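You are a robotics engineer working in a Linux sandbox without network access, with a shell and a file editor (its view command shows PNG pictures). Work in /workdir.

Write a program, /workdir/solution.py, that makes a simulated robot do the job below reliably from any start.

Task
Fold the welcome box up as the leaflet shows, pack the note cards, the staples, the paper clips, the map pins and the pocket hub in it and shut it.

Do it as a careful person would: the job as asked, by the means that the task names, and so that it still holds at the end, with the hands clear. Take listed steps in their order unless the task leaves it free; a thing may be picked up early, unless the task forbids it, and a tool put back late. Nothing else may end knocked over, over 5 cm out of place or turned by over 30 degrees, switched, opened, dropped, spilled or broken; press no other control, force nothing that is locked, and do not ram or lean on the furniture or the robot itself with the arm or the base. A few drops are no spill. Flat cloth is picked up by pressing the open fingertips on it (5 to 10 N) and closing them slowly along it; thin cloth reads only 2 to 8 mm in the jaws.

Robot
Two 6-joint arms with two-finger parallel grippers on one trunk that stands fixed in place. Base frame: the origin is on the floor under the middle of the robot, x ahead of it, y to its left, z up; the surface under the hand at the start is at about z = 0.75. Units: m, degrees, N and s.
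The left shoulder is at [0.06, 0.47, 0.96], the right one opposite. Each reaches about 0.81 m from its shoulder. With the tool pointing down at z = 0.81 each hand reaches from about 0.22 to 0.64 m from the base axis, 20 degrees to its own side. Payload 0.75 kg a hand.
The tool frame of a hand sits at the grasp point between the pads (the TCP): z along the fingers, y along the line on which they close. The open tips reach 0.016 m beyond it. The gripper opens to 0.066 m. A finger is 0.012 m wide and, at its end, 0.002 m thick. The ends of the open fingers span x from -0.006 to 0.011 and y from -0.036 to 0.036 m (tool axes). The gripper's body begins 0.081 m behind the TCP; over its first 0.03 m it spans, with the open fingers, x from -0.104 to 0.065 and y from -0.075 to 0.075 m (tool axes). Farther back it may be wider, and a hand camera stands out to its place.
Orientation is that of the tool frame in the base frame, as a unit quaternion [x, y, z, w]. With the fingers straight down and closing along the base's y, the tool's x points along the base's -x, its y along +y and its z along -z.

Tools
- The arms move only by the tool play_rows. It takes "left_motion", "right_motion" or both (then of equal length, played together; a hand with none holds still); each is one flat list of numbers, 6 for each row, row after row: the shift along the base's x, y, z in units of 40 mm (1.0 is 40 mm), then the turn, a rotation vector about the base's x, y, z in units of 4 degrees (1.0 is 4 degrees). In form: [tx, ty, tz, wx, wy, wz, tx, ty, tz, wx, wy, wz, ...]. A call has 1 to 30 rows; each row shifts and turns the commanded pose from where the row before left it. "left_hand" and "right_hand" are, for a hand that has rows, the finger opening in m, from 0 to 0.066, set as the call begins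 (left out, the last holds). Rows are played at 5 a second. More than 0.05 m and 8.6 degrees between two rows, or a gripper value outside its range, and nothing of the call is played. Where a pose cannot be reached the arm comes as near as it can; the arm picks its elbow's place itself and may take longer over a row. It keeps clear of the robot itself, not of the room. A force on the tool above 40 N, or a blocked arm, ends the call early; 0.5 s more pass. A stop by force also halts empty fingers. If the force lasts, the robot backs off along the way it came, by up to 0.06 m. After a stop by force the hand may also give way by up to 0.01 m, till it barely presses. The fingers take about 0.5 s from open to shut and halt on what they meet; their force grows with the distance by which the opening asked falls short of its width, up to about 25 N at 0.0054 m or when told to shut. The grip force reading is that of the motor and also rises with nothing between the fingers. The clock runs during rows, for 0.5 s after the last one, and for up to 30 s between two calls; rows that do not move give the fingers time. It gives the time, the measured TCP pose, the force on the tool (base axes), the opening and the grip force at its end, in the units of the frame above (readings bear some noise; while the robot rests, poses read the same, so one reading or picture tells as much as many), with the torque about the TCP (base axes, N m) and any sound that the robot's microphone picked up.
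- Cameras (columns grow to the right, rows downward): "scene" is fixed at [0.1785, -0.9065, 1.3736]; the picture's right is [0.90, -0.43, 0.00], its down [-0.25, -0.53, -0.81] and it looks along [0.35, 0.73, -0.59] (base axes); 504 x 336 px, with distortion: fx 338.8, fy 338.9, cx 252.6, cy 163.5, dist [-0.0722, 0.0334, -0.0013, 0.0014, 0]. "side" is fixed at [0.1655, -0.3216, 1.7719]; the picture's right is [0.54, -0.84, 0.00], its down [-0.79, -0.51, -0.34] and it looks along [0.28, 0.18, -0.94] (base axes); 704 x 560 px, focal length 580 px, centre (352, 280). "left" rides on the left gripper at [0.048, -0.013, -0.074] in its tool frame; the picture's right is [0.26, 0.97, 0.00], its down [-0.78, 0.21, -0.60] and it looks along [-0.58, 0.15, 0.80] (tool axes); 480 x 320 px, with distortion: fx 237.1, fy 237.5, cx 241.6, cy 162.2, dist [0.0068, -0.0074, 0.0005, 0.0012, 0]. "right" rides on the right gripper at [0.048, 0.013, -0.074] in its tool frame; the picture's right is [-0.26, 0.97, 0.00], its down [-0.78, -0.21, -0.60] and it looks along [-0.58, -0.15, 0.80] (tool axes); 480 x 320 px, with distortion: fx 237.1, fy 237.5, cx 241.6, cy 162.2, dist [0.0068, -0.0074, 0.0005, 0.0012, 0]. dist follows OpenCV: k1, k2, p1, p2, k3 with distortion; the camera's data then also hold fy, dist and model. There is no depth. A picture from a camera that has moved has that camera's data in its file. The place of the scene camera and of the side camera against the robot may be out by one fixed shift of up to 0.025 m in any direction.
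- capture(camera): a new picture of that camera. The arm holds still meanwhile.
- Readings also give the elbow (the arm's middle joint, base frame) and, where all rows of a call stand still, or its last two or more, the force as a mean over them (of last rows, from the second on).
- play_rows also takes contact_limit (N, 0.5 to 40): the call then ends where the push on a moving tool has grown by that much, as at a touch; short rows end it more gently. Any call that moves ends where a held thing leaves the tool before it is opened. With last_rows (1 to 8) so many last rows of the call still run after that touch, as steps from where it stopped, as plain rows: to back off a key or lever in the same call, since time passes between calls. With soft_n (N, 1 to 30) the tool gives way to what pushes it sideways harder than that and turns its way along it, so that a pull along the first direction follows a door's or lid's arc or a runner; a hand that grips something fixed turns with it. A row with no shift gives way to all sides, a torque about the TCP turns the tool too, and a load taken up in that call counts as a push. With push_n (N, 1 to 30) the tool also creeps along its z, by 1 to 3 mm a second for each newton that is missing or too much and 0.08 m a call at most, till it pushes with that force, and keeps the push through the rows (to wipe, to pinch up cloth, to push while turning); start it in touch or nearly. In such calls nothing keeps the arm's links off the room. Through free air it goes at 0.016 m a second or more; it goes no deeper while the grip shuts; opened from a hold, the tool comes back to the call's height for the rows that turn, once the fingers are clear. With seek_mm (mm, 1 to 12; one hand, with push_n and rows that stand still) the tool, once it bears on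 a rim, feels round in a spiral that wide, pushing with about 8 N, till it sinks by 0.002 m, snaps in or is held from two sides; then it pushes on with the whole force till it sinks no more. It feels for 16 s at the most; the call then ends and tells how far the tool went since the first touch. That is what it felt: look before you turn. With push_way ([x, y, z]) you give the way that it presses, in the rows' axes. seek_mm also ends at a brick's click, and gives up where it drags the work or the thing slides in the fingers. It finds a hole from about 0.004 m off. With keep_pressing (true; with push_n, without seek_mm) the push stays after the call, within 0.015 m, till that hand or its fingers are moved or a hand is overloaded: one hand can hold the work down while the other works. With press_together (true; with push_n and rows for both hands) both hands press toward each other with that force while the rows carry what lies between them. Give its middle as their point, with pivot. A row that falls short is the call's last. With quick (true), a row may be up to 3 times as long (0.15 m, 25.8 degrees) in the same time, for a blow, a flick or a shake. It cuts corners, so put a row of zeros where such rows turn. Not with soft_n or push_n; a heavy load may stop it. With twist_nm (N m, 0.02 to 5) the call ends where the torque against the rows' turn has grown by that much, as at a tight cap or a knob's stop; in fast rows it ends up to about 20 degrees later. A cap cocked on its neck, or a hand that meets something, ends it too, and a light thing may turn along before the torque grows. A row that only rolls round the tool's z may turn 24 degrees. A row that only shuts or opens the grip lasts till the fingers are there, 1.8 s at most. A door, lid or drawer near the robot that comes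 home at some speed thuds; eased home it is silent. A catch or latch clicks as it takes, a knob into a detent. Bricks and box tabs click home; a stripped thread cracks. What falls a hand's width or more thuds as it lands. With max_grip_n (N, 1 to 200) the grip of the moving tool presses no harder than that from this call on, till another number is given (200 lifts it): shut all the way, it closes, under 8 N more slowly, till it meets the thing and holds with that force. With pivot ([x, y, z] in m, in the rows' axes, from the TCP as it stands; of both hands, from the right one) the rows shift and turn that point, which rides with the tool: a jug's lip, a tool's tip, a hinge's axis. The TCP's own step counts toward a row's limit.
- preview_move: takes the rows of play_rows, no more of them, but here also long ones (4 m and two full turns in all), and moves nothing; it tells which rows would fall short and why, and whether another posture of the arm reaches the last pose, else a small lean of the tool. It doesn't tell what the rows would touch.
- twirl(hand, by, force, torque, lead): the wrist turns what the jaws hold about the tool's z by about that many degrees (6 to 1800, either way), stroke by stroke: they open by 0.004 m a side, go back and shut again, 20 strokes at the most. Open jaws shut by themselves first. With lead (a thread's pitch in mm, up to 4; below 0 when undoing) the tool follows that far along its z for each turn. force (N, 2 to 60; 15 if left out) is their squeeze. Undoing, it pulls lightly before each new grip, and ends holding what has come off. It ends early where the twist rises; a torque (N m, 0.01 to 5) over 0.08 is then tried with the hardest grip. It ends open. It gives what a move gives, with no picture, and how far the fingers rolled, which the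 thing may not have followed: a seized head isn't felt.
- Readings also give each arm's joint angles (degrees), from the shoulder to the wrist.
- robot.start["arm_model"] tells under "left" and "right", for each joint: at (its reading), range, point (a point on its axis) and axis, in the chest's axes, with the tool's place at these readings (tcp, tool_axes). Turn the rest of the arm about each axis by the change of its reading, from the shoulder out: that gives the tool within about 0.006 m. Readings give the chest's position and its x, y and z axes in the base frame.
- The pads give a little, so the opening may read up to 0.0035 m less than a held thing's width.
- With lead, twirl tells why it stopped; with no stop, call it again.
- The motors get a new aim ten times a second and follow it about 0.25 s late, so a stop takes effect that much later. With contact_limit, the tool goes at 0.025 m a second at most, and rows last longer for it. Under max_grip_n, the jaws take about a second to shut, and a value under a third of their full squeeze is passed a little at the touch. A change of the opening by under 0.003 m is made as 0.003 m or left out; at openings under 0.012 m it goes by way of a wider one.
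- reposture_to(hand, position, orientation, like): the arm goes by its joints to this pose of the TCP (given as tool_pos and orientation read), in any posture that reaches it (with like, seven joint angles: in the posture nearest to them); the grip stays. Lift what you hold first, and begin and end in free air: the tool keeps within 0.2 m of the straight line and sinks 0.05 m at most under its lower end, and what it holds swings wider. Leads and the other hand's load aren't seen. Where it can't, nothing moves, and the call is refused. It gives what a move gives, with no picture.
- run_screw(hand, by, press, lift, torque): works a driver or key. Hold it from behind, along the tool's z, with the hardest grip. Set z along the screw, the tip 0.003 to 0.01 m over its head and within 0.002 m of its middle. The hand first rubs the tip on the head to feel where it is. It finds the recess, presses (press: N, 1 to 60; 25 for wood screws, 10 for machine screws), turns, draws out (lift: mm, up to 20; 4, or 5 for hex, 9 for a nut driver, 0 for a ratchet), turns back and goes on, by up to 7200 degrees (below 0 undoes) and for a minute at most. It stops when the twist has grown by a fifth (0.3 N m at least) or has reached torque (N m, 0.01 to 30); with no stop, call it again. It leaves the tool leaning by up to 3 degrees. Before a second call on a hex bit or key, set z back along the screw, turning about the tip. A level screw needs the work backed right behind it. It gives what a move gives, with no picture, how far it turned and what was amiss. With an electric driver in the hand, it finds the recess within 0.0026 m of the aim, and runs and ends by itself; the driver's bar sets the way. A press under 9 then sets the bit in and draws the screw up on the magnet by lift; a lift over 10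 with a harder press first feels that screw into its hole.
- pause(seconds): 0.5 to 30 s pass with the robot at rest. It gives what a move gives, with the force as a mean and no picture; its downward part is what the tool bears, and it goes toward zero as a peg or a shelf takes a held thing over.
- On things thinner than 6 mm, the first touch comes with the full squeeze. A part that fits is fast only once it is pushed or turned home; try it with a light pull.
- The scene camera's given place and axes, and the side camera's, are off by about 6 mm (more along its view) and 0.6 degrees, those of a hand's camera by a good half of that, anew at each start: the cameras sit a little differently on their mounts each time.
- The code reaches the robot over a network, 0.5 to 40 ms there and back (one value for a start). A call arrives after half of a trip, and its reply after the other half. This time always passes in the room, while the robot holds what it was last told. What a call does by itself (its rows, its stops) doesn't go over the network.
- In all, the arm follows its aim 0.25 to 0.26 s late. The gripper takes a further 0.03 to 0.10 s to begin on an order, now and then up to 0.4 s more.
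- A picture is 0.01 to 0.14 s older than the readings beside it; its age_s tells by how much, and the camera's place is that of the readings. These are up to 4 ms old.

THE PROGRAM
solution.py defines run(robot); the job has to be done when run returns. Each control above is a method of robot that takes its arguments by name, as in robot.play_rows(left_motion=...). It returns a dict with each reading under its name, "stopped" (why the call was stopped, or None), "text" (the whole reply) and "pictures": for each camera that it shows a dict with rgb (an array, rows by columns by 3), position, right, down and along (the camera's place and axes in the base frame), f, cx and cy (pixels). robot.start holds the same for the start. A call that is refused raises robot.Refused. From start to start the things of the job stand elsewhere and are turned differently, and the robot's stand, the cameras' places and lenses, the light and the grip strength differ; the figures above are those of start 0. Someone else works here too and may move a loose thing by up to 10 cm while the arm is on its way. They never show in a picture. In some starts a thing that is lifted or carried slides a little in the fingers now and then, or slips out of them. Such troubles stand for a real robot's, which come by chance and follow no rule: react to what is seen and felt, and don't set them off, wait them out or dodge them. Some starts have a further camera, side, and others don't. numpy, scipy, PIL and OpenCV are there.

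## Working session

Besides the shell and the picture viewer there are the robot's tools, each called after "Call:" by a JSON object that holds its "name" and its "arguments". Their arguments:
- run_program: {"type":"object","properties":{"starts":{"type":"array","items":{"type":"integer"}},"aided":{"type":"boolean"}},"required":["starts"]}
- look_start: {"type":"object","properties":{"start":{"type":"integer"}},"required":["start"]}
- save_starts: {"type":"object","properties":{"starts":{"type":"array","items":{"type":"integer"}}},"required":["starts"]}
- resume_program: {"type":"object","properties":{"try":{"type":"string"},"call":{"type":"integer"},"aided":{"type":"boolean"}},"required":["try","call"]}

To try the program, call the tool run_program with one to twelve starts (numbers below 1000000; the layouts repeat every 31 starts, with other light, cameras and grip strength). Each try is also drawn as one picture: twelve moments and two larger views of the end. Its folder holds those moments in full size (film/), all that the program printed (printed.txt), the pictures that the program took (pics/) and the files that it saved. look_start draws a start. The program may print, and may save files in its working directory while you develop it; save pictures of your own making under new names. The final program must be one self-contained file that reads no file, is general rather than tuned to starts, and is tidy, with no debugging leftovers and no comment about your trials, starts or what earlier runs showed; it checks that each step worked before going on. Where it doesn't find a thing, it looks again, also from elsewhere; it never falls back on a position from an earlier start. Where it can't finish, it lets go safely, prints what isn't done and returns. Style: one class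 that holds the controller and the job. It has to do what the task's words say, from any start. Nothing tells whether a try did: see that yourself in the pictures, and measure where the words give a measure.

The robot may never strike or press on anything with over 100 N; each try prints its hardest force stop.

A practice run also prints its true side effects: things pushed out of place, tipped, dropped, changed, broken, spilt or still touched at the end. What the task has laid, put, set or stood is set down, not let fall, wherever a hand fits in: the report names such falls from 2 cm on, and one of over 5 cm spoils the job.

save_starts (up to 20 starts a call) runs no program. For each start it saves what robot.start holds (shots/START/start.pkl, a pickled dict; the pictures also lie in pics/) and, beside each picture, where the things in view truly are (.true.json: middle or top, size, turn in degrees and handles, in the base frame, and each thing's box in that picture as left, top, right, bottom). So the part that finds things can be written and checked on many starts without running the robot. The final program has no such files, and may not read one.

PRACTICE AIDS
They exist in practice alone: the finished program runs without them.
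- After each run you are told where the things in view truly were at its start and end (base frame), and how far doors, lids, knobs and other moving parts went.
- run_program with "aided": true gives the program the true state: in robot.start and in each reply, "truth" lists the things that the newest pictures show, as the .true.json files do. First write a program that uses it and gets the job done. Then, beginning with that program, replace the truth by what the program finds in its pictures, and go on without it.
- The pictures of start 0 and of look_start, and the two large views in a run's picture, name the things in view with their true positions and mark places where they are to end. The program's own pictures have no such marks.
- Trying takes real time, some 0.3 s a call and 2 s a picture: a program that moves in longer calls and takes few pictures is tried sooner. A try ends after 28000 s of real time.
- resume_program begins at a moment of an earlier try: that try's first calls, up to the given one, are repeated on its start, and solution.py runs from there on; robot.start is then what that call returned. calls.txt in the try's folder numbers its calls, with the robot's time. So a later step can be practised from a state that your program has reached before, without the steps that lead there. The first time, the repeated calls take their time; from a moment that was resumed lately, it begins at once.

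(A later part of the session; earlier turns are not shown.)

```bash
cd /workdir && cat p/2arm.py p/3see.py
```

```text
class BoxPacker:
    """Drives both arms, keeps a model of the box and the goods up to date, and does the job."""

    def __init__(self, robot):
        self.robot = robot
        self.reading = robot.start
        self.arm = {hand: Rec(mount=np.eye(4), offset=np.zeros(6), eye=np.eye(4), slack=np.zeros(6), lag=np.zeros(6),
                              force=np.zeros(3), opening=WIDE, busy=False, command=None, q=self.read_joints(hand))
                    for hand in SHOULDER}
        self.place = None
        self.angle = {name: 0.0 for name in PANELS}
        self.keep = 0.59
        self.bar = POOR
        self.clicks = 0
        self.tray = None
        self.goods = {}
        self.set_down = set()
        self.near_limit = ([0], [0.2])
        self.far_limit = ([0], [0.55])

    # ------------------------------------------------------------------ the arms

    def call(self, control, **arguments):
        try:
            reply = getattr(self.robot, control)(**arguments)
        except self.robot.Refused as refusal:
            raise Trouble(f"{control} was refused: {refusal}") from refusal
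        if "left_tool_pos" in reply:
            self.reading = reply
        self.clicks += str(reply.get("heard")).count("click")
        return reply

    def read_pose(self, hand):
        return pose(self.reading[hand + "_tool_pos"],
                    Rotation.from_quat(self.reading[hand + "_orientation"]).as_matrix())

    def read_joints(self, hand):
        return rad(np.array(self.reading[hand + "_joint angles"])[[0, 1, 3, 4, 5, 6]]) * JOINT_SIGN[hand]

    def joints(self, hand):
        """The joint angles at which a faultless arm would have its tool where this one's is."""
        arm, read = self.arm[hand], self.read_joints(hand)
        q = joints_for(hand, arm.mount @ self.read_pose(hand), read)
        return (read if q is None else q) + arm.offset

    def command_for(self, hand, q):
        return inverse(self.arm[hand].mount) @ forward(hand, q - self.arm[hand].offset)

    def tool(self, hand):
        return forward(hand, self.joints(hand))

    def aim(self, hand):
        return forward(hand, self.arm[hand].q)

    def opening(self, hand):
        return self.reading[hand + "_opening"]

    def reposture(self, hand, q):
        """Goes by the joints; this also makes the commanded pose known, from which rows count."""
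        arm = self.arm[hand]
        T = self.command_for(hand, q)
        reply = self.call("reposture_to", hand=hand, position=T[:3, 3].tolist(),
                          orientation=Rotation.from_matrix(T[:3, :3]).as_quat().tolist(),
                          like=np.insert(deg((q - arm.offset) * JOINT_SIGN[hand]), 2, 0).tolist())
        if reply["stopped"]:
            self.settle()
            raise Trouble(f"the {hand} arm stopped: {reply['stopped']}")
        arm.command, arm.q, arm.force = T, q, np.zeros(3)

    def settle(self):
        """After a stop the commands are where the arms have got to."""
        for hand, arm in self.arm.items():
            arm.command, arm.q, arm.force = self.holding(hand), self.joints(hand), np.zeros(3)

    def holding(self, hand):
        """The command that keeps an arm where it is against its own weight."""
        q = self.read_joints(hand)
        sag = rad(SAG * weight_torques(link_frames(hand, q)))
        return forward(hand, q - sag) @ inverse(forward(hand, q)) @ self.read_pose(hand)

    def true_up(self, hand):
        """In free air, what the tool is off its aim tells how far the command is from what it was taken to be."""
        arm, tool, aim = self.arm[hand], self.tool(hand), self.aim(hand)
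        if norm(self.reading[hand + "_ft_force"]) < 15:
            arm.command = pose(arm.command[:3, 3] + tool[:3, 3] - aim[:3, 3], tool[:3, :3] @ aim[:3, :3].T @ arm.command[:3, :3])

    def sync(self, hand):
        self.reposture(hand, self.joints(hand) - rad([0, 1.5, 0, 0, 0, 0]))

    def play(self, hand, path, opening=None, force=None, **options):
        """Plays joint angles as rows, allowing for sag and friction; force is what the fingertips are to exert."""
        arm = self.arm[hand]
        before = arm.force
        if force is not None:
            arm.force = np.array(force, float)
        if not before.any():
            arm.lag = np.zeros(6)
        if opening is not None:
            options[hand + "_hand"] = arm.opening = float(np.clip(opening, 0, WIDE))
        commands = [arm.command]
        for i, q in enumerate(path):
            frames = link_frames(hand, q)
            weight = weight_torques(frames)
            force = before + (arm.force - before) * min(1, (i + 1) / min(3, len(path)))
            push = joint_torques(frames, 5, apply(frames[5], (0, 0, TIP)), force)
            step = (q - arm.q) / rad(0.15)
            arm.slack = np.clip(step, -0.5, 0.5) if arm.force[2] < -4 else np.clip(arm.slack + step, -1, 1)
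            lead = (STICK + STICK_LOAD * abs(weight - 1.4 * push)) * arm.slack + GIVE * push - SAG * weight
            for goal in in_rows(arm.command, [self.command_for(hand, q + arm.lag + rad(lead))], 0.24, 42):
                commands.append(goal)
                arm.q, arm.command = q, goal
        while len(commands) > 1:
            reply = self.call("play_rows", **{hand + "_motion": as_rows(commands[:31])}, **options)
            options.pop(hand + "_hand", None)
            done = int(re.search(r"row (\d+)", reply["stopped"])[1]) if "left the tool" in str(reply["stopped"]) else 30
            for _ in range(4):
                if "left the tool" in str(reply["stopped"]):  # a panel gave way: both arms take up their loads again
                    back = {hand: commands[done], OTHER[hand]: self.arm[OTHER[hand]].command}
                    reply = self.call("play_rows", **{h + "_motion": as_rows([blend(self.holding(h), T, s / 3) for s in range(4)])
                                                      for h, T in back.items()})
            if reply["stopped"] or any("out of reach" in key for key in reply):
                self.settle()
                raise Trouble(f"the {hand} arm stopped: {reply['stopped'] or 'a row fell short'}")
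            commands = commands[done:]

    def move(self, hand, *poses, speed=0.1, spin=30, **options):
        """Goes straight through the poses."""
        path = joint_path(hand, in_rows(self.aim(hand), poses, speed, spin), self.arm[hand].q)
        if path is None:
            raise Trouble(f"the {hand} arm can't follow its path")
        self.play(hand, path, **options)

    def stay(self, hand, rows=1, **options):
        self.play(hand, [self.arm[hand].q] * rows, **options)

    def await_jaws(self, hand):
        for _ in range(8):
            before = self.opening(hand)
            self.stay(hand)
            if abs(self.opening(hand) - before) < 0.0008:
                break

    def wait(self, seconds):
        self.call("pause", seconds=seconds)

    def room(self, hand, path, opening, touch=0, angles=()):
        """The least clearance along a path; below the height of touch the fingers may meet the box and the table."""
        parts = [arm_points(hand, q, opening) for q in path[::max(1, len(path) // 10)] + path[-1:]]
        fingers, body = (np.vstack(part) for part in zip(*parts))
        whole = np.vstack([fingers, body])
        loose = np.vstack([fingers[fingers[:, 2] > touch], body])
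        gaps = [self.furniture_room(whole), loose[:, 2].min() - TABLE - 0.002,
                np.maximum(self.table_room(fingers) - 0.005, 3 * (fingers[:, 2] - TABLE - 0.006)).min()]
        if self.place is not None:
            for name, frame in panel_frames(self.place, self.angle | dict(angles)).items():
                gaps.append(outside(apply(inverse(frame), loose), *PANELS[name].extent).min() - 0.005)
        return np.nanmin(gaps)

    def apart(self, hand, path, opening):
        """How near a path comes to the other arm."""
        other = self.arm[OTHER[hand]]
        return cKDTree(self.cloud(OTHER[hand], [other.q], other.opening)).query(self.cloud(hand, path, opening))[0].min()

    @staticmethod
    def cloud(hand, path, opening):
        return np.vstack([np.vstack(arm_points(hand, q, opening)) for q in path[::max(1, len(path) // 6)] + path[-1:]])

    def furniture_room(self, points, under=0):
        """How far points stay from the robot's stand (above this height) and shoulders, the tray, and the far parts of the table."""
        x, y, z = points.T
        gaps = [np.maximum(x - np.where(z < under, 0.08, 0.193), z - 0.86),
                np.maximum(np.hypot(x - 0.06, abs(y) - 0.47) - 0.11, abs(z - 0.97) - 0.12),
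                np.minimum(np.interp(y, *self.far_limit) - x, y + 0.7) + 0.7 * (z - TABLE)]
        if self.tray is not None:
            gaps += [outside(apply(inverse(self.tray), points), -size - (0, 0, 1), size) for size in (TRAY + (0.004, 0.004, 0), TRAY + (-0.015, -0.015, 0.017))]
        return np.min(gaps)

    def table_room(self, points):
        return points[:, 0] - np.interp(points[:, 1], *self.near_limit)

    def route(self, hand, goal, height, opening):
        """Joint angles up to a height, over, and down to the goal; None where something is in the way."""
        def raised(T):
            return pose((0, 0, max(0, height - T[2, 3]))) @ T

        start = self.aim(hand)
        up = joint_path(hand, in_rows(start, [raised(start)], 0.15, 30), self.arm[hand].q) or [self.arm[hand].q]
        approaches = (joint_path(hand, in_rows(goal, [goal, T], 0.12, 30)) for T in (raised(goal), goal @ pose((0, 0, -0.06)), goal))
        down = next(filter(None, approaches), None)
        if down is None:
            return None
        change = down[-1] - up[-1]
        n = 1 + int(max(deg(np.abs(change[[0, 3, 4, 5]]).sum() + abs(change[1] + change[2])) / 7.5,
                        deg(np.abs(change[:3]).max()) / 3.5))
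        over = [up[-1] + change * i / n for i in range(n + 1)]
        lifted = [joints_for(hand, raised(forward(hand, q)), q) for q in over]
        if all(joint_room(q) > 2 and q[4] > rad(7) for q in lifted):
            over = lifted
        least = min(0, self.room(hand, up[-1:], opening), self.room(hand, down[-1:], opening))
        near = min(0.04, self.apart(hand, [up[0], down[0]], opening)) - 0.012
        if self.room(hand, over, opening) >= least - 1e-4 and all(self.apart(hand, part, opening) > near for part in (up, over, over[1:], down)):
            return up, over, down[::-1]

    def travel(self, hand, goal, height=0.84, detour=True, **options):
        """Goes over everything to a pose; where there is no such way, the other arm and then this one are parked first."""
        opening, q = options.get("opening", self.arm[hand].opening), joints_for(hand, goal)
        if q is None:
            raise Trouble(f"the {hand} arm doesn't reach that far")
        for gap in (0.05, 0.2):
            self.make_room(hand, np.linspace(self.arm[hand].q, q, 6).tolist(), gap)
            if route := next(filter(None, (self.route(hand, goal, height + more, opening) for more in (0, 0.04, 0.08, 0.14, 0.2))), None):
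                break
        else:
            if not detour:
                raise Trouble(f"the {hand} arm finds no way")
            self.park(hand)
            return self.travel(hand, goal, height, False, **options)
        up, over, down = route
        self.play(hand, up + over[1:-1] + down[:1], **options)
        self.true_up(hand)
        if np.abs(down[-1] - down[0]).max() > 1e-3:
            self.play(hand, down)
            self.true_up(hand)

    def park(self, hand):
        goal = leaning(hand, SHOULDER[hand] * (1, 0.9, 1) + (0.27, 0, 0), 10)
        if norm(goal - self.aim(hand)) > 0.02:
            self.travel(hand, goal, 0.9, False)

    def make_room(self, hand, path, gap=0.05):
        """Parks the other arm if it is idle and near this path."""
        other = self.arm[OTHER[hand]]
        if self.apart(hand, path[1:], WIDE) < gap and not other.force.any() and not other.busy:
            self.arm[hand].busy = True
            try:
                self.park(OTHER[hand])
            finally:
                self.arm[hand].busy = False

    def rated(self, ways, pose_of, steps, opening, touch, angles, spread):
        """The ways that their arms follow with ease and room, best first, down to a spread of scores."""
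        for way in ways:
            way.score = -way.cost
            for step in (steps[-1], steps[0], steps[len(steps) // 2]):
                if way.score > self.bar:
                    way.score = min(way.score, ease(joints_for(way.hand, pose_of(way, *step))) - way.cost)
        found, bar = [], self.bar
        for way in sorted(ways, key=lambda way: -way.score):
            if way.score <= bar:
                break
            way.poses = [pose_of(way, *step) for step in steps]
            way.path = joint_path(way.hand, in_rows(way.poses[0], way.poses, 0.2, 40))
            if way.path:
                way.score = min(map(ease, way.path)) - way.cost - 0.5 * np.abs(np.diff(way.path, axis=0)).sum()
                way.score += tightness(self.room(way.hand, way.path, opening, touch, angles)) if way.score > bar else 0
                if way.score > bar:
                    way.cloud, bar = self.cloud(way.hand, way.path, opening), max(bar, way.score - spread)
                    found.append(way)
        return sorted(found, key=lambda way: -way.score)

    def best(self, ways, pose_of, steps, opening, holds=(), moves=(), touch=np.inf):
        """The best way or None; with holds, also the one for the other hand while panels move to these angles."""
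        ways = self.rated(ways, pose_of, steps, opening, touch, dict.fromkeys(moves, np.nan), 8 if holds else 0)
        if not ways or not holds:
            return ways[0] if ways else None
        holds = self.rated([hold for hold in holds if any(way.hand != hold.hand for way in ways)], self.over,
                           [[0.006], [0]], 0.02, holds[0].down[2, 3] + 0.002, moves, 12)
        found, bar = None, self.bar
        for way, hold in product(ways, holds):
            score = min(way.score, hold.score)
            if hold.hand != way.hand and score > bar:
                score += tightness(cKDTree(hold.cloud).query(way.cloud, distance_upper_bound=0.05)[0].min() - 0.04)
                if score > bar:
                    found, bar = Rec(**vars(way) | dict(hold=hold, score=score)), score
        return found

    def press(self, hand, newtons):
        """Bears down with the fingertips, which are in touch; the aim counts from where they really rest."""
        arm = self.arm[hand]
        self.stay(hand, 2, force=(0, 0, -0.5 * newtons))
        arm.lag = self.joints(hand) - arm.q
        self.stay(hand, 2, force=(0, 0, -newtons))

    def catch_up(self, hand):
        """Makes up for most of what a loaded arm trails its aim, unless it pushes hard already."""
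        arm = self.arm[hand]
        if norm(self.reading[hand + "_ft_force"]) < 20:
            arm.lag = arm.lag + 0.6 * np.clip(arm.q - self.joints(hand), -rad(2), rad(2))

    # ------------------------------------------------------------------ seeing

    def snap(self, camera):
        """A new picture; one from a hand gets its true place, and the fingers are blanked out."""
        view = view_of(self.call("capture", camera=camera)["pictures"][camera])
        if camera in self.arm:
            view.hand, view.q, view.read = camera, self.read_joints(camera), view.pose
            view.seat = inverse(self.read_pose(camera)) @ view.read
            points = hand_points(round(self.opening(camera), 3))[0]
            for side in (1, -1):
                finger = apply(self.read_pose(camera), points[(side * points[:, 1] >= 0) & (points[:, 2] > -0.06)])
                cv2.fillConvexPoly(view.hidden, cv2.convexHull(np.int32(project(view, finger))), np.nan)
            view.shade, view.pose = view.shade + view.hidden, self.true_camera(view)
        return view

    def true_camera(self, view):
        arm = self.arm[view.hand]
        return arm.mount @ forward(view.hand, view.q + arm.offset) @ inverse(forward(view.hand, view.q)) @ view.read @ arm.eye

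    def viewpoints(self, hand, target, distances, swings=(0,)):
        """Joint angles at which the hand's camera sees a point of the room past the fingers."""
        found = []
        for distance, tilt, swing, roll in product(distances, (-15, 5, 25, 40, 52), swings, range(-150, 151, 30)):
            q = joints_for(hand, leaning(hand, target, tilt, roll, swing) @ pose((0, 0, TIP - distance)) @ inverse(SIGHT))
            easy = joint_room(q) > 15 and q[4] > rad(20) and (abs(q[:4]) < rad([75, 90, 135, 110])).all()
            if easy and self.room(hand, [q], WIDE) > 0.025:
                found.append(q)
        return found

    def peer(self, hand, target, distance, above, tried=()):
        """A picture of a point from as nearly above another as the arm easily gets, in a posture unlike the tried views'."""
        options = [q for q in self.viewpoints(hand, target, (distance, distance + 0.06)) if all(norm(q - view.q) > 0.8 for view in tried)]
        if not options:
            raise Trouble(f"the {hand} hand gets no new view")
        q = min(options, key=lambda q: norm(q - self.arm[hand].q) + 8 * norm((forward(hand, q) @ SIGHT)[:2, 3] - above[:2]))
        self.travel(hand, forward(hand, q), opening=WIDE, max_grip_n=200)
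        return self.snap(hand)

    def survey(self):
        """Finds the blank, and learns from pictures of it how far the joints and the hands' cameras are off."""
        for hand in SHOULDER:
            self.sync(hand)
        for attempt in range(3):
            for hand in SHOULDER:
                self.park(hand)
            scene = self.snap("side" if attempt == 1 and "side" in self.robot.start["pictures"] else "scene")
            places = [pose((0.45, 0, TABLE), rot_z(rad(a))) for a in range(0, 360, 2)]
            self.place = search_box(scene, places, self.angle, np.array([0.2, 0.45]), 0.004)[0]
            views = [view for hand in SHOULDER for view in self.circle_blank(hand)]
            if self.calibrate(views):
                rough = search_box(scene, [self.place], self.angle, 0.06, 0.004)[0]
                scene.pose = self.place @ inverse(rough) @ scene.pose
                scene.pose = fit_box(scene, self.place, self.angle, doubts_of(0.01, 0.5, 0, 0)).camera
                self.map_table(views + [scene])
                return self.map_table(views + [scene, self.peer(nearer_hand(self.tray), self.tray[:3, 3], 0.36, self.tray[:3, 3])])
        raise Trouble("the blank isn't to be found")

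    def circle_blank(self, hand):
        """Pictures of the flat blank from postures that are far apart."""
        target = min(apply(self.place, [(0, -0.03, 0), (0, 0.06, 0)]), key=lambda point: norm(point - SHOULDER[hand]))
        options = [q for q in self.viewpoints(hand, target, (0.28, 0.38, 0.45), (-60, 0, 60)) if forward(hand, q)[2, 3] > TABLE + 0.17]
        chosen, views = options[:1], []
        while 0 < len(chosen) < 8:
            chosen.append(max(options, key=lambda q: norm((q - chosen) * (1, 1, 1, 1, 1, 0.6), axis=1).min()))
        for q in sorted(chosen, key=lambda q: q[5]):
            with suppress(Trouble):
                self.travel(hand, forward(hand, q), opening=WIDE)
                views.append(self.snap(hand))
        self.park(hand)
        return views

    def place_view(self, view):
        """Works out from where against the flat blank a picture was taken; tells whether that came out clearly."""
        view.pose = self.true_camera(view)
        places = [self.place @ pose((0, 0, z), rot_matrix(rad(turn)))
                  for z, *turn in product((0, -0.013, 0.013), (0, -3.5, 3.5), (0, -3.5, 3.5), range(-8, 9, 2))]
        view.pose = self.place @ inverse(search_box(view, places, self.angle, 0.09, 0.003)[0]) @ view.pose
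        for _ in range(2):
            fit = fit_box(view, self.place, self.angle, doubts_of(0.02, 3.5, 0, 0))
            view.pose = fit.camera
        spread = np.linalg.inv(fit.known[:6, :6] + np.eye(6)) + np.diag(doubts_of(0.0007, 0.13, 0, 0)[:6] ** 2)
        view.from_blank, view.trust = inverse(self.place) @ fit.camera, np.linalg.cholesky(np.linalg.inv(spread))
        return fit.hits > 35 and fit.share > 0.58

    def calibrate(self, views):
        """Fits the arms' mounts and zero errors, the cameras' seats and the blank's place; tells whether the pictures agree."""
        def misses(x):
            self.place = rough @ pose((*0.03 * x[:2], 0), rot_z(0.03 * x[2]))
            for (hand, arm), own in zip(self.arm.items(), x[3:].reshape(2, 6, 3)):
                arm.offset = np.r_[0.012 * own[0], 0.04 * own[1]]
                arm.eye = pose((0.004, 0.004, 0.006) * own[2], rot_matrix(0.006 * own[3]))
                arm.mount = pose(SHOULDER[hand] + (0.007, 0.007, 0.003) * own[4], rot_matrix(0.006 * own[5])) @ pose(-SHOULDER[hand])
            errors = [inverse(self.place @ view.from_blank) @ self.true_camera(view) for view in placed]
            return np.reshape([np.r_[E[:3, 3], rot_vector(E[:3, :3])] @ view.trust for E, view in zip(errors, placed)], (-1, 6))

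        def all_misses(x):
            return np.r_[x, misses(x).ravel(), np.ravel([project(own[0], CORNERS, own[0].seat @ self.arm[own[0].hand].eye) - pixels
                                                         for own, pixels in zip(by_hand, corners)])]

        rough, placed = self.place, []
        by_hand = [own for own in ([view for view in views if view.hand == hand] for hand in SHOULDER) if len(own) > 3]
        corners = [finger_corners(own) for own in by_hand]
        for _ in range(2):
            placed += [view for view in views if not any(view is other for other in placed) and self.place_view(view)]
            while placed:
                off = norm(misses(least_squares(all_misses, np.zeros(39), method="lm").x), axis=1)
                if off.max() < 7:
                    break
                del placed[off.argmax()]
        self.p("cal", *off.round().astype(int))
        for view in views:
            view.pose = self.true_camera(view)
        return all(sum(view.hand == hand for view in placed) >= 5 for hand in SHOULDER)

    def map_table(self, views):
        """Finds the table's near edge and the tray: what is dark from everywhere isn't the table's top."""
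        cell, low = 0.004, np.array([0.1, -0.7])
        points = grid(low, (0.85, 0.7), cell)
        around = apply(self.place, grid((-0.13, -0.16), (0.13, 0.3), 0.01, 0))
        lights, ys = [], np.linspace(-0.6, 0.3, 90)
        for view in views:
            white = view.rgb.min(2)
            level = max(np.percentile(np.nan_to_num(sample(white, project(view, around))), 88), np.percentile(white, 88))
            lights.append(sample(white, project(view, points)) / level)
        light, lights = np.fmax.reduce(lights), np.float32(lights)
        steps = np.clip(np.log((lights[:, 2:] + 0.01) / (lights[:, :-2] + 0.01)), -0.1, 0.15) * (np.minimum(lights[:, 2:], lights[:, :-2]) > 0.3)
        steps = np.nansum(steps, 0)                       # only an edge at the table's height is at one place in all views
        steps -= gaussian_filter1d(steps, 3, axis=0)
        steps *= outside(apply(inverse(self.place), points[1:-1]), (-0.15, -0.16, -1), (0.15, 0.29, 1)) > 0.005

        def rise(line):
            return np.nansum(sample(steps, np.dstack([ys - low[1], np.polyval(line, ys) - low[0] - cell]) / cell))

        self.near_limit = ys, np.polyval(max(product(np.arange(-0.2, 0.22, 0.005), np.arange(0.08, self.place[0, 3] - 0.05, 0.002)), key=rise), ys)
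        self.light = steps, rise
        dark = np.float32(light < 0.65) * (points[..., 0] > np.interp(points[..., 1], *self.near_limit))
        spots, window = [], grid((-0.2, -0.2), (0.201, 0.201), cell, 0)
        for turn in rad(range(0, 180, 2)):
            gap = outside(window @ rot_z(turn), -TRAY, TRAY)
            match = cv2.filter2D(dark, -1, np.float32(np.clip(-gap / 0.006, -1, 1) * (gap < 0.02)))
            match = cv2.blur(match, (5, 5)) * (norm(points - self.place[:3, 3], axis=2) < 0.5) * (points[..., 0] < 0.62)
            spots.append((match.max(), pose(points.reshape(-1, 3)[match.argmax()], rot_z(turn))))
        self.tray = max(spots, key=lambda spot: spot[0])[1]
        self.light += light,

        # The table is known to be free as far back as the blank and the tray lie.
        blank = apply(self.place, grid((-0.149, -0.16), (0.15, 0.3), 0.0149, 0)).reshape(-1, 3)
        taken = np.vstack([blank, apply(self.tray, grid(-TRAY[:2] - 0.03, TRAY[:2] + 0.03, 0.01, 0)).reshape(-1, 3)])
        self.far_limit = ys, [np.max(taken[:, 0] + 0.03 - 0.6 * abs(taken[:, 1] - y), initial=max(0.555, x + 0.33)) for y, x in zip(*self.near_limit)]

    def track(self, view, expected, names, reach, earlier=None):
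        """Fits the box to a picture, starting with and without the named panels, which may stand otherwise than expected."""
        places = [self.place @ pose(R=rot_z(a)) for a in np.arange(-6 * reach, 6.01 * reach, 0.025)]
        fits = []
        for angles in (expected, expected | dict.fromkeys(names, np.nan))[:1 + bool(names)]:
            loose = {name: 0.2 if angle == 0 else 2 for name, angle in angles.items()}
            place = search_box(view, places, angles, reach, 0.002)[0]
            view.place, angles = fit_box(view, place, angles, doubts_of(0.0006, 0.1, 0.005, 2, [*loose.values()])).place, dict(expected)
            for name in names:
                def clarity(angle):
                    return (sum(find_edges(one, one.pose, one.place, angles | {name: angle}, 2.5).clarity for one in (view, earlier) if one)
                            - 0.02 * abs(angle - expected[name]))

                least = max(-50 if "ear" in name else -3, angles[name] - 80)
                angles[name] = max(np.arange(least, min(125, angles[name] + 35), 2.0), key=clarity)
                loose[name] = 2 if face_on(view, angles, name) else 8
            fits.append(fit_box(view, view.place, angles, doubts_of(0.0006, 0.1, 0.005, 2, [*loose.values()])))
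        fit = max(fits, key=lambda fit: fit.hits * fit.share)
        fit.sure = (fit.share > 0.6 and fit.hits > 20 and fit.doubts[6:8].max() < 0.0015
                    and all(doubt < (3.5 if angle > 55 else 7) for doubt, angle in zip(fit.doubts[9:], fit.angles.values())))
        fit.angles |= {name: angle for name, angle in expected.items() if name not in names and not 0 < angle < 75}
        return fit

    def sight(self, hand, target, above, names, states, earlier=None):
        """A view of the box, with the place and the angles that it shows; in doubt, from elsewhere too."""
        views = []
        for distance, reach in ((0.3, 0.035), (0.3, 0.06), (0.38, 0.13), (0.33, 0.13), (0.27, 0.13))[:2 if earlier else 5]:
            views.append(view := self.peer(hand, target, distance, above, views))
            for reach in sorted({reach, max(reach, 0.08)}):
                fit = max((self.track(view, self.angle | state, names, reach, earlier) for state in states), key=lambda fit: fit.hits * fit.share)
                if fit.share > 0.68:
                    break
            if fit.sure:
                view.place, view.angles = fit.place, fit.angles
                return view
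        raise Trouble("the box can't be made out")

    def look(self, hand, *names, states=({},)):
        """Finds the box again, how the named panels stand and which state it is in."""
        frames = panel_frames(self.place, self.angle)
        target = np.mean([apply(frames[name], np.mean(PANELS[name].extent, 0)) for name in ("floor", *names[:1])], 0)
        above = apply(self.crease(names[0], 0, True), (0.04 if "ear" in names[0] else 0.17, 0, 0)) if names else target
        view = self.sight(hand, target, above, names, states)
        self.place = view.place
        if names and face_on(view, view.angles, names[0]):
            toward = partial(bearing, view, view.angles, names[0])
            eyes = [(hand, (forward(hand, q) @ SIGHT)[:3, 3]) for hand in SHOULDER for q in self.viewpoints(hand, target, (0.3, 0.36))]
            hand, eye = min(eyes, key=lambda eye: toward(eye[1]) @ toward())
            with suppress(Trouble):
                slanted = self.sight(hand, target, eye, names, states, view)
                view.angles |= {name: slanted.angles[name] for name in names}
        self.angle = view.angles
        return view
```

```bash
cd /workdir && cat p/4job.py p/5front.py
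```

```text
    # ------------------------------------------------------------------ moving and holding the box

    def crease(self, name, along=0.0, turned=False):
        """The frame on a panel's crease, fixed to its parent or turned with it: x outward, z toward the box's inside."""
        panel = PANELS[name]
        return panel_frames(self.place, self.angle)[name if turned else panel.parent] @ panel.crease @ pose((0, along, 0))

    def arrange(self, plan):
        """Slides the box to the nearest place where the plan finds a good way, if need be in two moves; gives that way."""
        rim = on_panels(pose(), self.angle, EDGES.panel[::3], EDGES.middle[::3])
        search = partial(self.search_places, rim)
        for slack in (0, 8, 16, 24, 32):
            found = search(plan, slack, 1.8) or search(plan, slack, 0.7)
            if found and found.place is self.place:
                self.make_room(found.way.hand, found.way.path)
                return found.way
            if not found and (far := search(plan, slack, 1, False)):
                found = search(lambda: self.free_to(far.place, rim) and self.shift_way(far.place), 24, 1.8)
            if not found or found.place is self.place:
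                break
            self.shift_box(found.place)
        raise Trouble("there is no place where the hands get at the box")

    def box_room(self, place, rim):
        """How far the box stays from the furniture and the table's edge at a place."""
        return min(self.furniture_room(apply(place, rim), TABLE + 0.02) - 0.01,
                   self.table_room(apply(place, [(0, -0.08, 0), (0, 0.08, 0)])).min() - 0.045)

    def free_to(self, place, rim):
        """Tells whether the box is no more cramped on the direct way to a place than where it is."""
        least = min(0, self.box_room(self.place, rim)) - 0.003
        return all(self.box_room(blend(self.place, place, s), rim) >= least for s in (0.5, 0.25, 0.75, 0.12, 0.37, 0.63, 0.88))

    def search_places(self, rim, plan, slack, stride, direct=True):
        """Tries the places that the box can be slid to, nearest first, skipping those within a stride of a bad one."""
        here, turns = self.place, rad(range(-176, 177, 8) if self.handles() else range(-24, 25, 8))
        moves = np.array(list(product(np.arange(-16, 17) * 0.015, np.arange(-13, 14) * 0.03, turns)))
        costs = 3 * moves.any(1) + norm(moves * SHIFT_COST, axis=1) + 15 * (abs(here[1, 3] + moves[:, 1]) - abs(here[1, 3]))
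        least, skip, found, best = min(0, self.box_room(here, rim)), np.zeros(len(moves), bool), None, 2 * POOR
        for i in (i for i in np.argsort(costs) if not skip[i]):
            (x, y, turn), stays = moves[i], not moves[i].any()
            if GOOD - slack - costs[i] <= best:
                break
            place = here if stays else pose((x, y, 0)) @ here @ pose(R=rot_z(turn))
            if (room := self.box_room(place, rim)) < least - 0.03:
                skip |= abs(moves - moves[i]) @ (1, 1, 0.3) < least - room
            if room < least or direct and not self.free_to(place, rim):
                continue
            cost = 0 if stays else costs[i] + 300 * max(0, -room)
            self.place, self.bar = place, max(POOR, best + cost - 4)
            way = plan()
            self.place, self.bar = here, POOR
            if not way or direct and not stays and not self.shift_way(place):
                skip |= norm((moves - moves[i]) * SHIFT_COST, axis=1) < stride
            elif (score := min(way.score + slack * stays, GOOD - slack) - cost) > best:
                found, best = Rec(place=place, way=way), score
            else:
                skip |= norm((moves - moves[i]) * SHIFT_COST, axis=1) < 0.6 * stride
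        return found

    def handles(self):
        return [name for name in ("left side", "right side") if self.angle[name] > 75]

    def shift_way(self, goal):
        """To take a standing side near its top, or else to press on the blank, and to slide the box to a place."""
        if self.handles():
            grips = [tip_at(self.crease(name, 0, True), (0.022, 0, 0), axes((-1, lean, -0.1), (0, 0, side)))
                     for name, side, lean in product(self.handles(), (1, -1), (0, -0.5, 0.5))]
            ways = [Rec(hand=hand, grip=grip, cost=20 + 20 * grip[2, 2]) for hand, grip in product(SHOULDER, grips)]
        else:                                             # the farther off its middle the blank is dragged, the more it turns
            middle, move = np.array([0, 0.055, BOARD]), inverse(self.place) @ goal
            slide = apply(move, middle) - middle
            point = middle + 0.045 * heading(move) * np.cross(slide, (0, 0, 1)) / (slide @ slide + 1e-6)
            ways = [Rec(hand=hand, grip=leaning(hand, apply(self.place, point + (x, 0, 0.0001 * tilt)), tilt), cost=0.1 * tilt + 150 * abs(x))
                    for hand, tilt, x in product(SHOULDER, (0, 20, 35), (0, 0.06, -0.06)) if (abs(point - middle + (x, 0, 0)) < (0.065, 0.19, 1)).all()]
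        return self.best(ways, lambda way, s: blend(self.place, goal, s) @ inverse(self.place) @ way.grip, np.linspace([0], 1, 9), 0.03)

    def shift_box(self, goal):
        way = self.shift_way(goal)
        hand = way.hand
        self.park(OTHER[hand])
        self.travel(hand, pose((0, 0, 0.04)) @ way.grip, opening=0.03 if self.handles() else WIDE, max_grip_n=200)
        self.move(hand, way.grip, speed=0.05)
        if self.handles():
            self.stay(hand, opening=0)
            self.move(hand, *way.poses[1:], speed=0.07, spin=18)
            self.stay(hand, opening=0.024)
        else:
            self.press(hand, 10)
            self.move(hand, *way.poses[1:], speed=0.05, force=3.3 * unit((way.poses[-1] - way.grip)[:3, 3]) - (0, 0, 10))
            self.stay(hand, 2, force=(0, 0, -10))
        self.place = goal
        self.let_go(hand, 0.045)
        self.look(hand)

    def holds_at(self, points):
        """The ways in which a hand could hold the box down at one of these points of it."""
        return [Rec(hand=hand, down=leaning(hand, point + (0, 0, 0.008 * np.sin(rad(tilt))), tilt, 0, swing), cost=0.05 * tilt + 0.4 * i)
                for hand, (i, point), tilt, swing in product(SHOULDER, enumerate(apply(self.place, points)), (10, 28, 38, 46, 54), (0, -30, 30, -60, 60))]

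    @staticmethod
    def over(hold, height):
        return pose((0, 0, height)) @ hold.down

    def hold_down(self, hold, newtons):
        self.travel(hold.hand, self.over(hold, 0.02), opening=0.02, max_grip_n=200)
        self.move(hold.hand, hold.down, speed=0.04)
        self.press(hold.hand, newtons)

    def let_go(self, hand, height=0.08):
        """Takes the load off the fingertips without dragging them, and lifts them."""
        start = self.aim(hand)
        inward = unit((SHOULDER[hand] - start[:3, 3]) * (1, 1, 0))
        for lift in ((0, 0, height), (0, 0, height) + 0.3 * height * inward, (0, 0, 0.025), (0, 0, 0.012)):
            poses = [pose((0, 0, z)) @ start for z in (0.0005, 0.001, 0.0015, 0.002, 0.003, 0.006, 0.012) if self.arm[hand].force.any()]
            if joint_path(hand, in_rows(start, poses + [pose(lift) @ start], 0.1, 30), self.arm[hand].q):
                break
        self.move(hand, *poses, pose(lift) @ start, force=(0, 0, 0))

    # ------------------------------------------------------------------ folding

    def stance(self, way, pin, opening, tilt, z=0.0):
        """One fingertip on the card beside a crease, the other out over the panel, tilted toward the first."""
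        z += BOARD / 2 + 0.0015 * np.sin(rad(tilt))
        R, tip = axes((0, 0, -1), (way.side, 0, 0)), (0, -way.side * opening / 2, TIP)
        T = tip_at(way.frame, (-pin, 0, z), rot_y(-rad(tilt)) @ R, tip)
        for _ in range(3 if way.planar and tilt > 0 else 0):
            out = way.frame[:3, :3].T @ (T[:3, 3] - SHOULDER[way.hand])
            lean = np.arctan(out[1] / out[0] * np.sin(rad(tilt)))
            T = tip_at(way.frame, (-pin, 0, z + 0.0055 * abs(np.sin(lean))), rot_y(-rad(tilt)) @ rot_x(lean) @ R, tip)
        return T

    def pinch_way(self, name):
        frame, ways = self.crease(name), []
        if self.table_room(apply(self.place, [(0, 0, 0), (0, 0.1, 0)]) - 0.045 * frame[:3, 0]).min() < 0.025:
            return None                                   # a stroke may slide the box that way
        for hand, side, planar in product(SHOULDER, (1, -1), (False, True)):
            out = frame[:3, :3].T @ (frame[:3, 3] - SHOULDER[hand])
            if not planar or abs(out[1]) < 0.4 * out[0]:
                ways.append(Rec(hand=hand, frame=frame, side=side, planar=planar, cost=2 * planar))
        steps = [(0.015, WIDE, 0, 0.06), (0.015, WIDE, -3), (0.019, 0.055, 25), (0.019, 0.055, 50), (0.038, 0.025, 50),
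                 (0.057, 0.025, 46) if "side" in name else (0.05, 0.025, 42)]
        return self.best(ways, self.stance, steps, 0.05)

    def fold(self, name, least, goal):
        """Rolls a panel over, stroke by stroke, till it stays at the least angle or beyond."""
        length = apply(inverse(PANELS[name].crease), np.c_[PANELS[name].outline, PANELS[name].outline[:, 0]])[:, 0].max()
        hold, strokes = goal / self.keep, 0
        while (angle := self.angle[name]) < least:
            if (strokes := strokes + 1) > 10:
                raise Trouble(f"the {name} doesn't stay up")
            way = self.arrange(lambda: self.pinch_way(name))
            self.stroke(way, max(0, angle), length + 0.047 * (name == "wall top"), 134 if "side" in name and angle < 63 else hold)
            self.angle[name] = min(goal, angle + 15 if angle < 6 else angle + 29)
            self.look(way.hand, name)
            self.p(name, f"hold {hold:.0f} set {self.angle[name]:.1f} score {way.score:.0f}")
            if angle > 0.8 * goal:
                hold = min(170, hold + (goal - self.angle[name]) / self.keep)

    def stroke(self, way, angle, length, goal):
        """One finger pins the card inside the crease; the other takes the panel by its edge and rolls it over."""
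        hand, fresh, slides, reach = way.hand, angle < 8, angle > 52, length * np.cos(rad(angle))
        pin = min(1.1 * length, WIDE - reach - 0.009) if slides else min(0.019, WIDE - reach - 0.0045)
        span = min(WIDE, pin + max(0, reach) + 0.009)
        most = deg(np.arcsin(min(0.766, 0.73 * length / pin))) if slides else min(50, goal - angle - 7)
        bite = jaw_gap(length, pin, angle, 0)
        least = min(jaw_gap(length, pin, goal, most) - 0.001, length - 0.004)
        load = 17 if slides else 21

        def stance(opening, tilt, z=0.0):
            return self.stance(way, pin + 0.002 * fresh, opening, tilt, z)

        def on_table(opening, tilt, gap=-0.003, z=0.0):
            return self.stance(way, opening - reach - gap, opening, tilt, z + max(0, -BOARD - opening * rad(tilt)))

        def roll():
            down, extra, usual = load, 0, np.clip(self.reading[hand + "_ft_force"][2], load, load + 3)
            for shares in np.split(np.linspace(0, 1, 25) ** 0.85, (5, 10, 14, 18, 22)):
                tilts = most * np.minimum(1, shares / (0.6 if slides else 1))
                stiff = fresh and tilts[0] < 30           # a fresh crease resists most as it gives, and more when hurried
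                span, grip = self.opening(hand), dict(max_grip_n=11 - tilts[-1] / 10 if length > 0.05 else 12 if stiff else 10)
                if tilts[0]:
                    down = np.clip(down + 0.8 * (usual + extra - self.reading[hand + "_ft_force"][2]), 12, load)
                extra = 3 * (stiff and length < 0.05)
                if slides:                                # it tilts before it shuts, so that the finger pushes high up on the panel
                    bend = np.interp(shares[-1], (0, 0.6, 1), (min(84, angle + 12), min(goal, most + 80), goal))
                    asked = max(least, jaw_gap(length, pin, bend, tilts[-1]) - 0.0015)
                    grip = dict(opening=asked, max_grip_n=18 if shares[-1] < 1 else 200)
                spans = np.linspace(span, asked + 0.002 if slides else span - 0.002, len(tilts))
                self.move(hand, *map(stance, spans, tilts), spin=5 if stiff else 30,
                          force=(0, 0, -down - extra) - way.frame[:3, 0] * (5 if stiff else 0 if slides else tilts[-1] / 20), **grip)
                self.note(hand, f"tilt {tilts[-1]:.0f}")
                if fresh and self.reading[hand + "_grasp_force"] < 1.5 and self.opening(hand) < length - 0.002:
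                    return                                # the edge has slipped off the finger
            self.wait(7)

        if fresh:                                         # the jaws are to bite just as the outer fingertip leaves the table
            self.travel(hand, on_table(span, -4.2, 0.004, 0.025), 0.8, opening=span, max_grip_n=200)
            self.move(hand, on_table(span, -4.2, 0.004, 0.005), speed=0.06)
            self.move(hand, on_table(span, -4.2, 0.004, -0.001), on_table(span, -4.2), speed=0.012)
            self.press(hand, load + 2)
            self.move(hand, *map(on_table, np.linspace(span, bite, 4)[1:], (-3.4, -2.2, -1)), opening=max(least, bite - 0.02), max_grip_n=10)
        else:
            self.travel(hand, stance(span, 0, 0.012 + length * np.sin(rad(angle))), 0.8, opening=span, max_grip_n=200)
            self.move(hand, stance(span, 0, 0.004), speed=0.06)
            self.move(hand, stance(span, 0), speed=0.02)
            self.press(hand, load + 1)
            if not slides:
                self.move(hand, stance(bite, 0), speed=0.007, opening=max(least, bite - 0.02), max_grip_n=10)
        self.await_jaws(hand)
        self.note(hand, f"closed pin {pin:.3f}")
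        with suppress(Trouble):                           # a stop only ends the stroke early
            roll()
        x, _, z = way.frame[:3, :3].T @ self.aim(hand)[:3, 2]
        self.stay(hand, force=0.5 * self.arm[hand].force)
        for tilts in np.split(deg(abs(np.arctan2(x, -z))) * np.r_[1, np.linspace(1, 0, 9)], (2, 4, 6)):
            span = min(WIDE, self.opening(hand) + 0.006 / np.sin(rad(tilts[-1] + 1)))
            self.move(hand, *[stance(span, t) for t in tilts], spin=40, opening=span, max_grip_n=200, force=(0, 0, -7))
        self.let_go(hand, 0.055)

    @staticmethod
    def turned(way, angle, lift=0.0):
        """A grip on a panel that stands at this angle."""
        return pose((0, 0, lift)) @ way.frame @ pose(R=rot_y(-rad(angle))) @ way.grip

    def ear_way(self, name, goal):
        """To take an ear from above and turn it, while the other hand holds the flat end of the box down."""
        frame = self.crease(name)
        up, x = np.sign(frame[2, 1]), np.sign(PANELS[name].crease[0, 3])
        ways = [Rec(hand=hand, frame=frame, cost=0.2 * lean,
                    grip=tip_at(pose(), (0.038 + 0.0006 * lean, up * 0.002, 0), axes((np.tan(rad(lean)), -up, 0), (0, 0, side))))
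                for hand, side, lean in product(SHOULDER, (1, -1), (0, 20) if "front" in name else (0,))]
        points = [(-0.08 * x, -0.165, BOARD), (0, -0.165, BOARD), (0.08 * x, -0.165, BOARD), (-0.06 * x, 0.2, BOARD), (-0.06 * x, 0.26, BOARD)]
        return self.best(ways, self.turned, np.linspace([self.angle[name]], goal, 8), 0, self.holds_at(points))

    def fold_ear(self, name, low, high):
        """Turns an ear past its place, or back from it, till it rests between these angles."""
        goal, over = (low + high) / 2, 0
        for _ in range(5):
            angle = self.angle[name]
            if low <= angle <= high:
                return
            turn = min(168, (goal + over) / self.keep) if angle < low else goal
            way = self.arrange(lambda: self.ear_way(name, turn))
            hand = way.hand
            self.hold_down(way.hold, 14)
            self.travel(hand, self.turned(way, angle, 0.035), 0.83, opening=0.022, max_grip_n=200)
            self.move(hand, self.turned(way, angle), speed=0.06)
            self.stay(hand, opening=0)
            self.move(hand, *[self.turned(way, a, 0.002) for a in np.linspace(angle, turn, 22)], spin=41)
            self.wait(8)
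            self.note(hand, "turned")
            self.move(hand, *[self.turned(way, a, 0.002) for a in np.linspace(turn, goal, 9)[1:]], spin=41)
            self.angle[PANELS[name].parent] = 93.0        # this also sets the side upright again
            way.frame = self.crease(name)
            self.move(hand, self.turned(way, goal), speed=0.015)
            self.stay(hand, opening=0.018)
            self.move(hand, self.turned(way, goal, 0.04))
            self.let_go(way.hold.hand)
            self.angle.update({name: goal, PANELS[name].parent: 89.0})
            self.look(hand, name)
            self.p(name, f"turn {turn:.0f} set {self.angle[name]:.1f} score {way.score:.0f}")
            over += np.clip(goal - self.angle[name], 0, 6)
        raise Trouble(f"the {name} doesn't stay turned in")

    def fold_pair(self, panel, least, goal):
        for name in sorted(("left " + panel, "right " + panel), key=lambda name: -getattr(self.pinch_way(name), "score", -99)):
            self.persist(lambda: self.fold(name, least, goal), name)

    def turn_ears(self):
        for end, low, high in (("back ear", 87, 96), ("front ear", 84, 90)):
            for name in ("left " + end, "right " + end):
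                self.look(nearer_hand(self.place), name)
                self.persist(lambda: self.fold_ear(name, low, high), name)

    # ------------------------------------------------------------------ the front wall

    @staticmethod
    def straddle(way, x, z, tilt, opening):
        """The outer fingertip at this place against a crease, the tool tilted away from the box."""
        R = rot_y(rad(tilt)) @ axes((0, 0, -1), (way.side, 0, 0)) @ rot_y(rad(way.lean * np.interp(tilt, (0, 50), (1, way.stays))))
        return tip_at(way.frame, (x, 0, z), R, (0, way.side * opening / 2, TIP))

    def straddle_way(self, name, steps, leans, moves, holds=FLOOR_HOLDS):
        ways = [Rec(hand=hand, side=side, lean=lean, stays=stays, frame=frame, cost=0.08 * abs(lean) * (1 + 2 * stays))
                for frame in (self.crease(name, 0.025), self.crease(name, -0.025))
                for hand, side, lean, stays in product(SHOULDER, (1, -1), leans, (0, 0.5)) if lean or not stays]
        return self.best(ways, self.straddle, steps, steps[0][3], self.holds_at(holds), moves)

    def raise_front(self):
        """Bends the inner wall up; one finger goes under it and lifts it, with the front wall, on an arc."""
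        if self.angle["front wall"] < 8:
            self.fold("wall top", 14, 31)
        walls, top = rad(np.linspace(0, 80, 9)), self.angle["wall top"]
        height, lever = np.interp(top, (14, 30), (0.005, 0.01)), np.interp(top, (20, 50), (0.03, 0.016))
        steps = [(0.114, 0.04, 42, 0.05), (0.109, height, 42, 0.05), (0.05 + lever, 0.005, 44, 0.05)]
        for wall in walls:
            x, _, z = rot_y(-wall) @ ((0.048, 0, 0) + rot_y(-rad(top + 14)) @ (lever, 0, -BOARD / 2))
            steps.append((x, z, 50, 0.05))
        way = self.arrange(lambda: self.straddle_way("front wall", steps, (0, 35, -35), {"front wall": 80, "wall top": 55}, MIDDLE_HOLDS))
        hand = way.hand
        self.hold_down(way.hold, 19)
        self.travel(hand, way.poses[0], 0.86, opening=0.05, max_grip_n=200)
        self.move(hand, *way.poses[1:3], speed=0.05)
        for wall, T in zip(walls, way.poses[3:]):
            self.move(hand, T, speed=0.04, force=way.frame[:3, :3] @ rot_y(-wall - 0.26) @ (0, 0, 4))
            self.catch_up(hand)
            self.note(hand, f"raise {deg(wall):.0f}")
        self.wait(6)
        self.move(hand, self.straddle(way, 0.1, 0.055, 50, 0.05), force=(0, 0, 0))
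        self.angle["front wall"] = 44.0
        self.let_go(way.hold.hand)
        self.look(hand, "front wall", "wall top")
        if self.angle["front wall"] < 30:
            raise Trouble("the front wall didn't stay up")

    def lock_front(self):
        """One finger rolls the inner wall over and down; the other holds the front wall upright against it."""
        steps, leans = LOCKING if self.angle["front wall"] < 75 else RELOCKING, (0, 20, -20, 35, -35, 45, -45)
        way = self.arrange(lambda: self.straddle_way("front wall", [step[:4] for step in steps], leans, {"front wall": 90, "wall top": 90}))
        self.p("lock", way.hand, way.side, way.lean, way.stays, round(way.score))
        hand = way.hand
        self.hold_down(way.hold, 19)
        self.travel(hand, way.poses[0], 0.88, opening=steps[0][3], max_grip_n=200)
        for T, (*_, opening, inward, down) in zip(way.poses[1:], steps[1:]):
            self.move(hand, T, speed=0.03, spin=14, force=way.frame[:3, :3] @ (-inward, 0, -down), opening=opening * (opening > 0.01))
            self.catch_up(hand)
            self.note(hand, f"lock {_}")
        for _ in range(6):                                # rocking the jaws works the tabs over the floor and into their slots
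            self.await_jaws(hand)
            closed = self.opening(hand) < 0.0105
            if self.clicks >= 2:
                break
            for tilt, grip in ((6, 12 if closed else 200), (-7, 200)):
                self.stay(hand, 2, max_grip_n=grip, force=(0, 0, 0 if closed else 1))
                self.move(hand, self.straddle(way, 0.002, 0.006, tilt, self.opening(hand)), spin=14)
        self.stay(hand, 5, max_grip_n=9, force=(0, 0, 0))
        self.stay(hand, opening=0.024 if closed else WIDE, max_grip_n=200)
        self.let_go(hand, 0.06)
        self.let_go(way.hold.hand)
        self.check_front(way.hold.hand, LOCKED if closed else SPRUNG)

    def check_front(self, hand, expected):
        self.angle.update(expected)
        self.look(hand, states=(expected, SPRUNG))
        if self.angle["front wall"] < 75:
            raise Trouble("the front wall sprang open again")

    def press_on(self, point, newtons):
        """Presses straight down on a point of the box."""
        def plan():
            ways = [Rec(hand=hand, down=tip_at(self.place, point, rot_y(rad(tilt)) @ axes((0, 0, -1), (side, 0, 0)), (0.0025, 0, TIP)), cost=0.2 * abs(tilt))
                    for hand, side, tilt in product(SHOULDER, (1, -1), (0, -15, 15))]
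            return self.best(ways, self.over, [[0.04], [0]], 0.02)

        way = self.arrange(plan)
        self.hold_down(way, newtons)
        self.wait(3)
        self.note(way.hand, "pressed")
        self.let_go(way.hand, 0.04)

    def seat_front(self):
        """Locks the front wall, and presses on its top till both tabs have clicked home."""
        if self.angle["front wall"] < 75 or not self.clicks:
            self.clicks = 0
            self.lock_front()
        for x in (0, 0.056, -0.056):
            self.press_on((x, -0.0756, 0.051), 24)
            self.p("clicks", self.clicks)
            if not self.clicks:
                raise Trouble("the tabs don't go into their slots")
            self.check_front(nearer_hand(self.place), SEATED)
            if self.clicks >= 2:
                break
```

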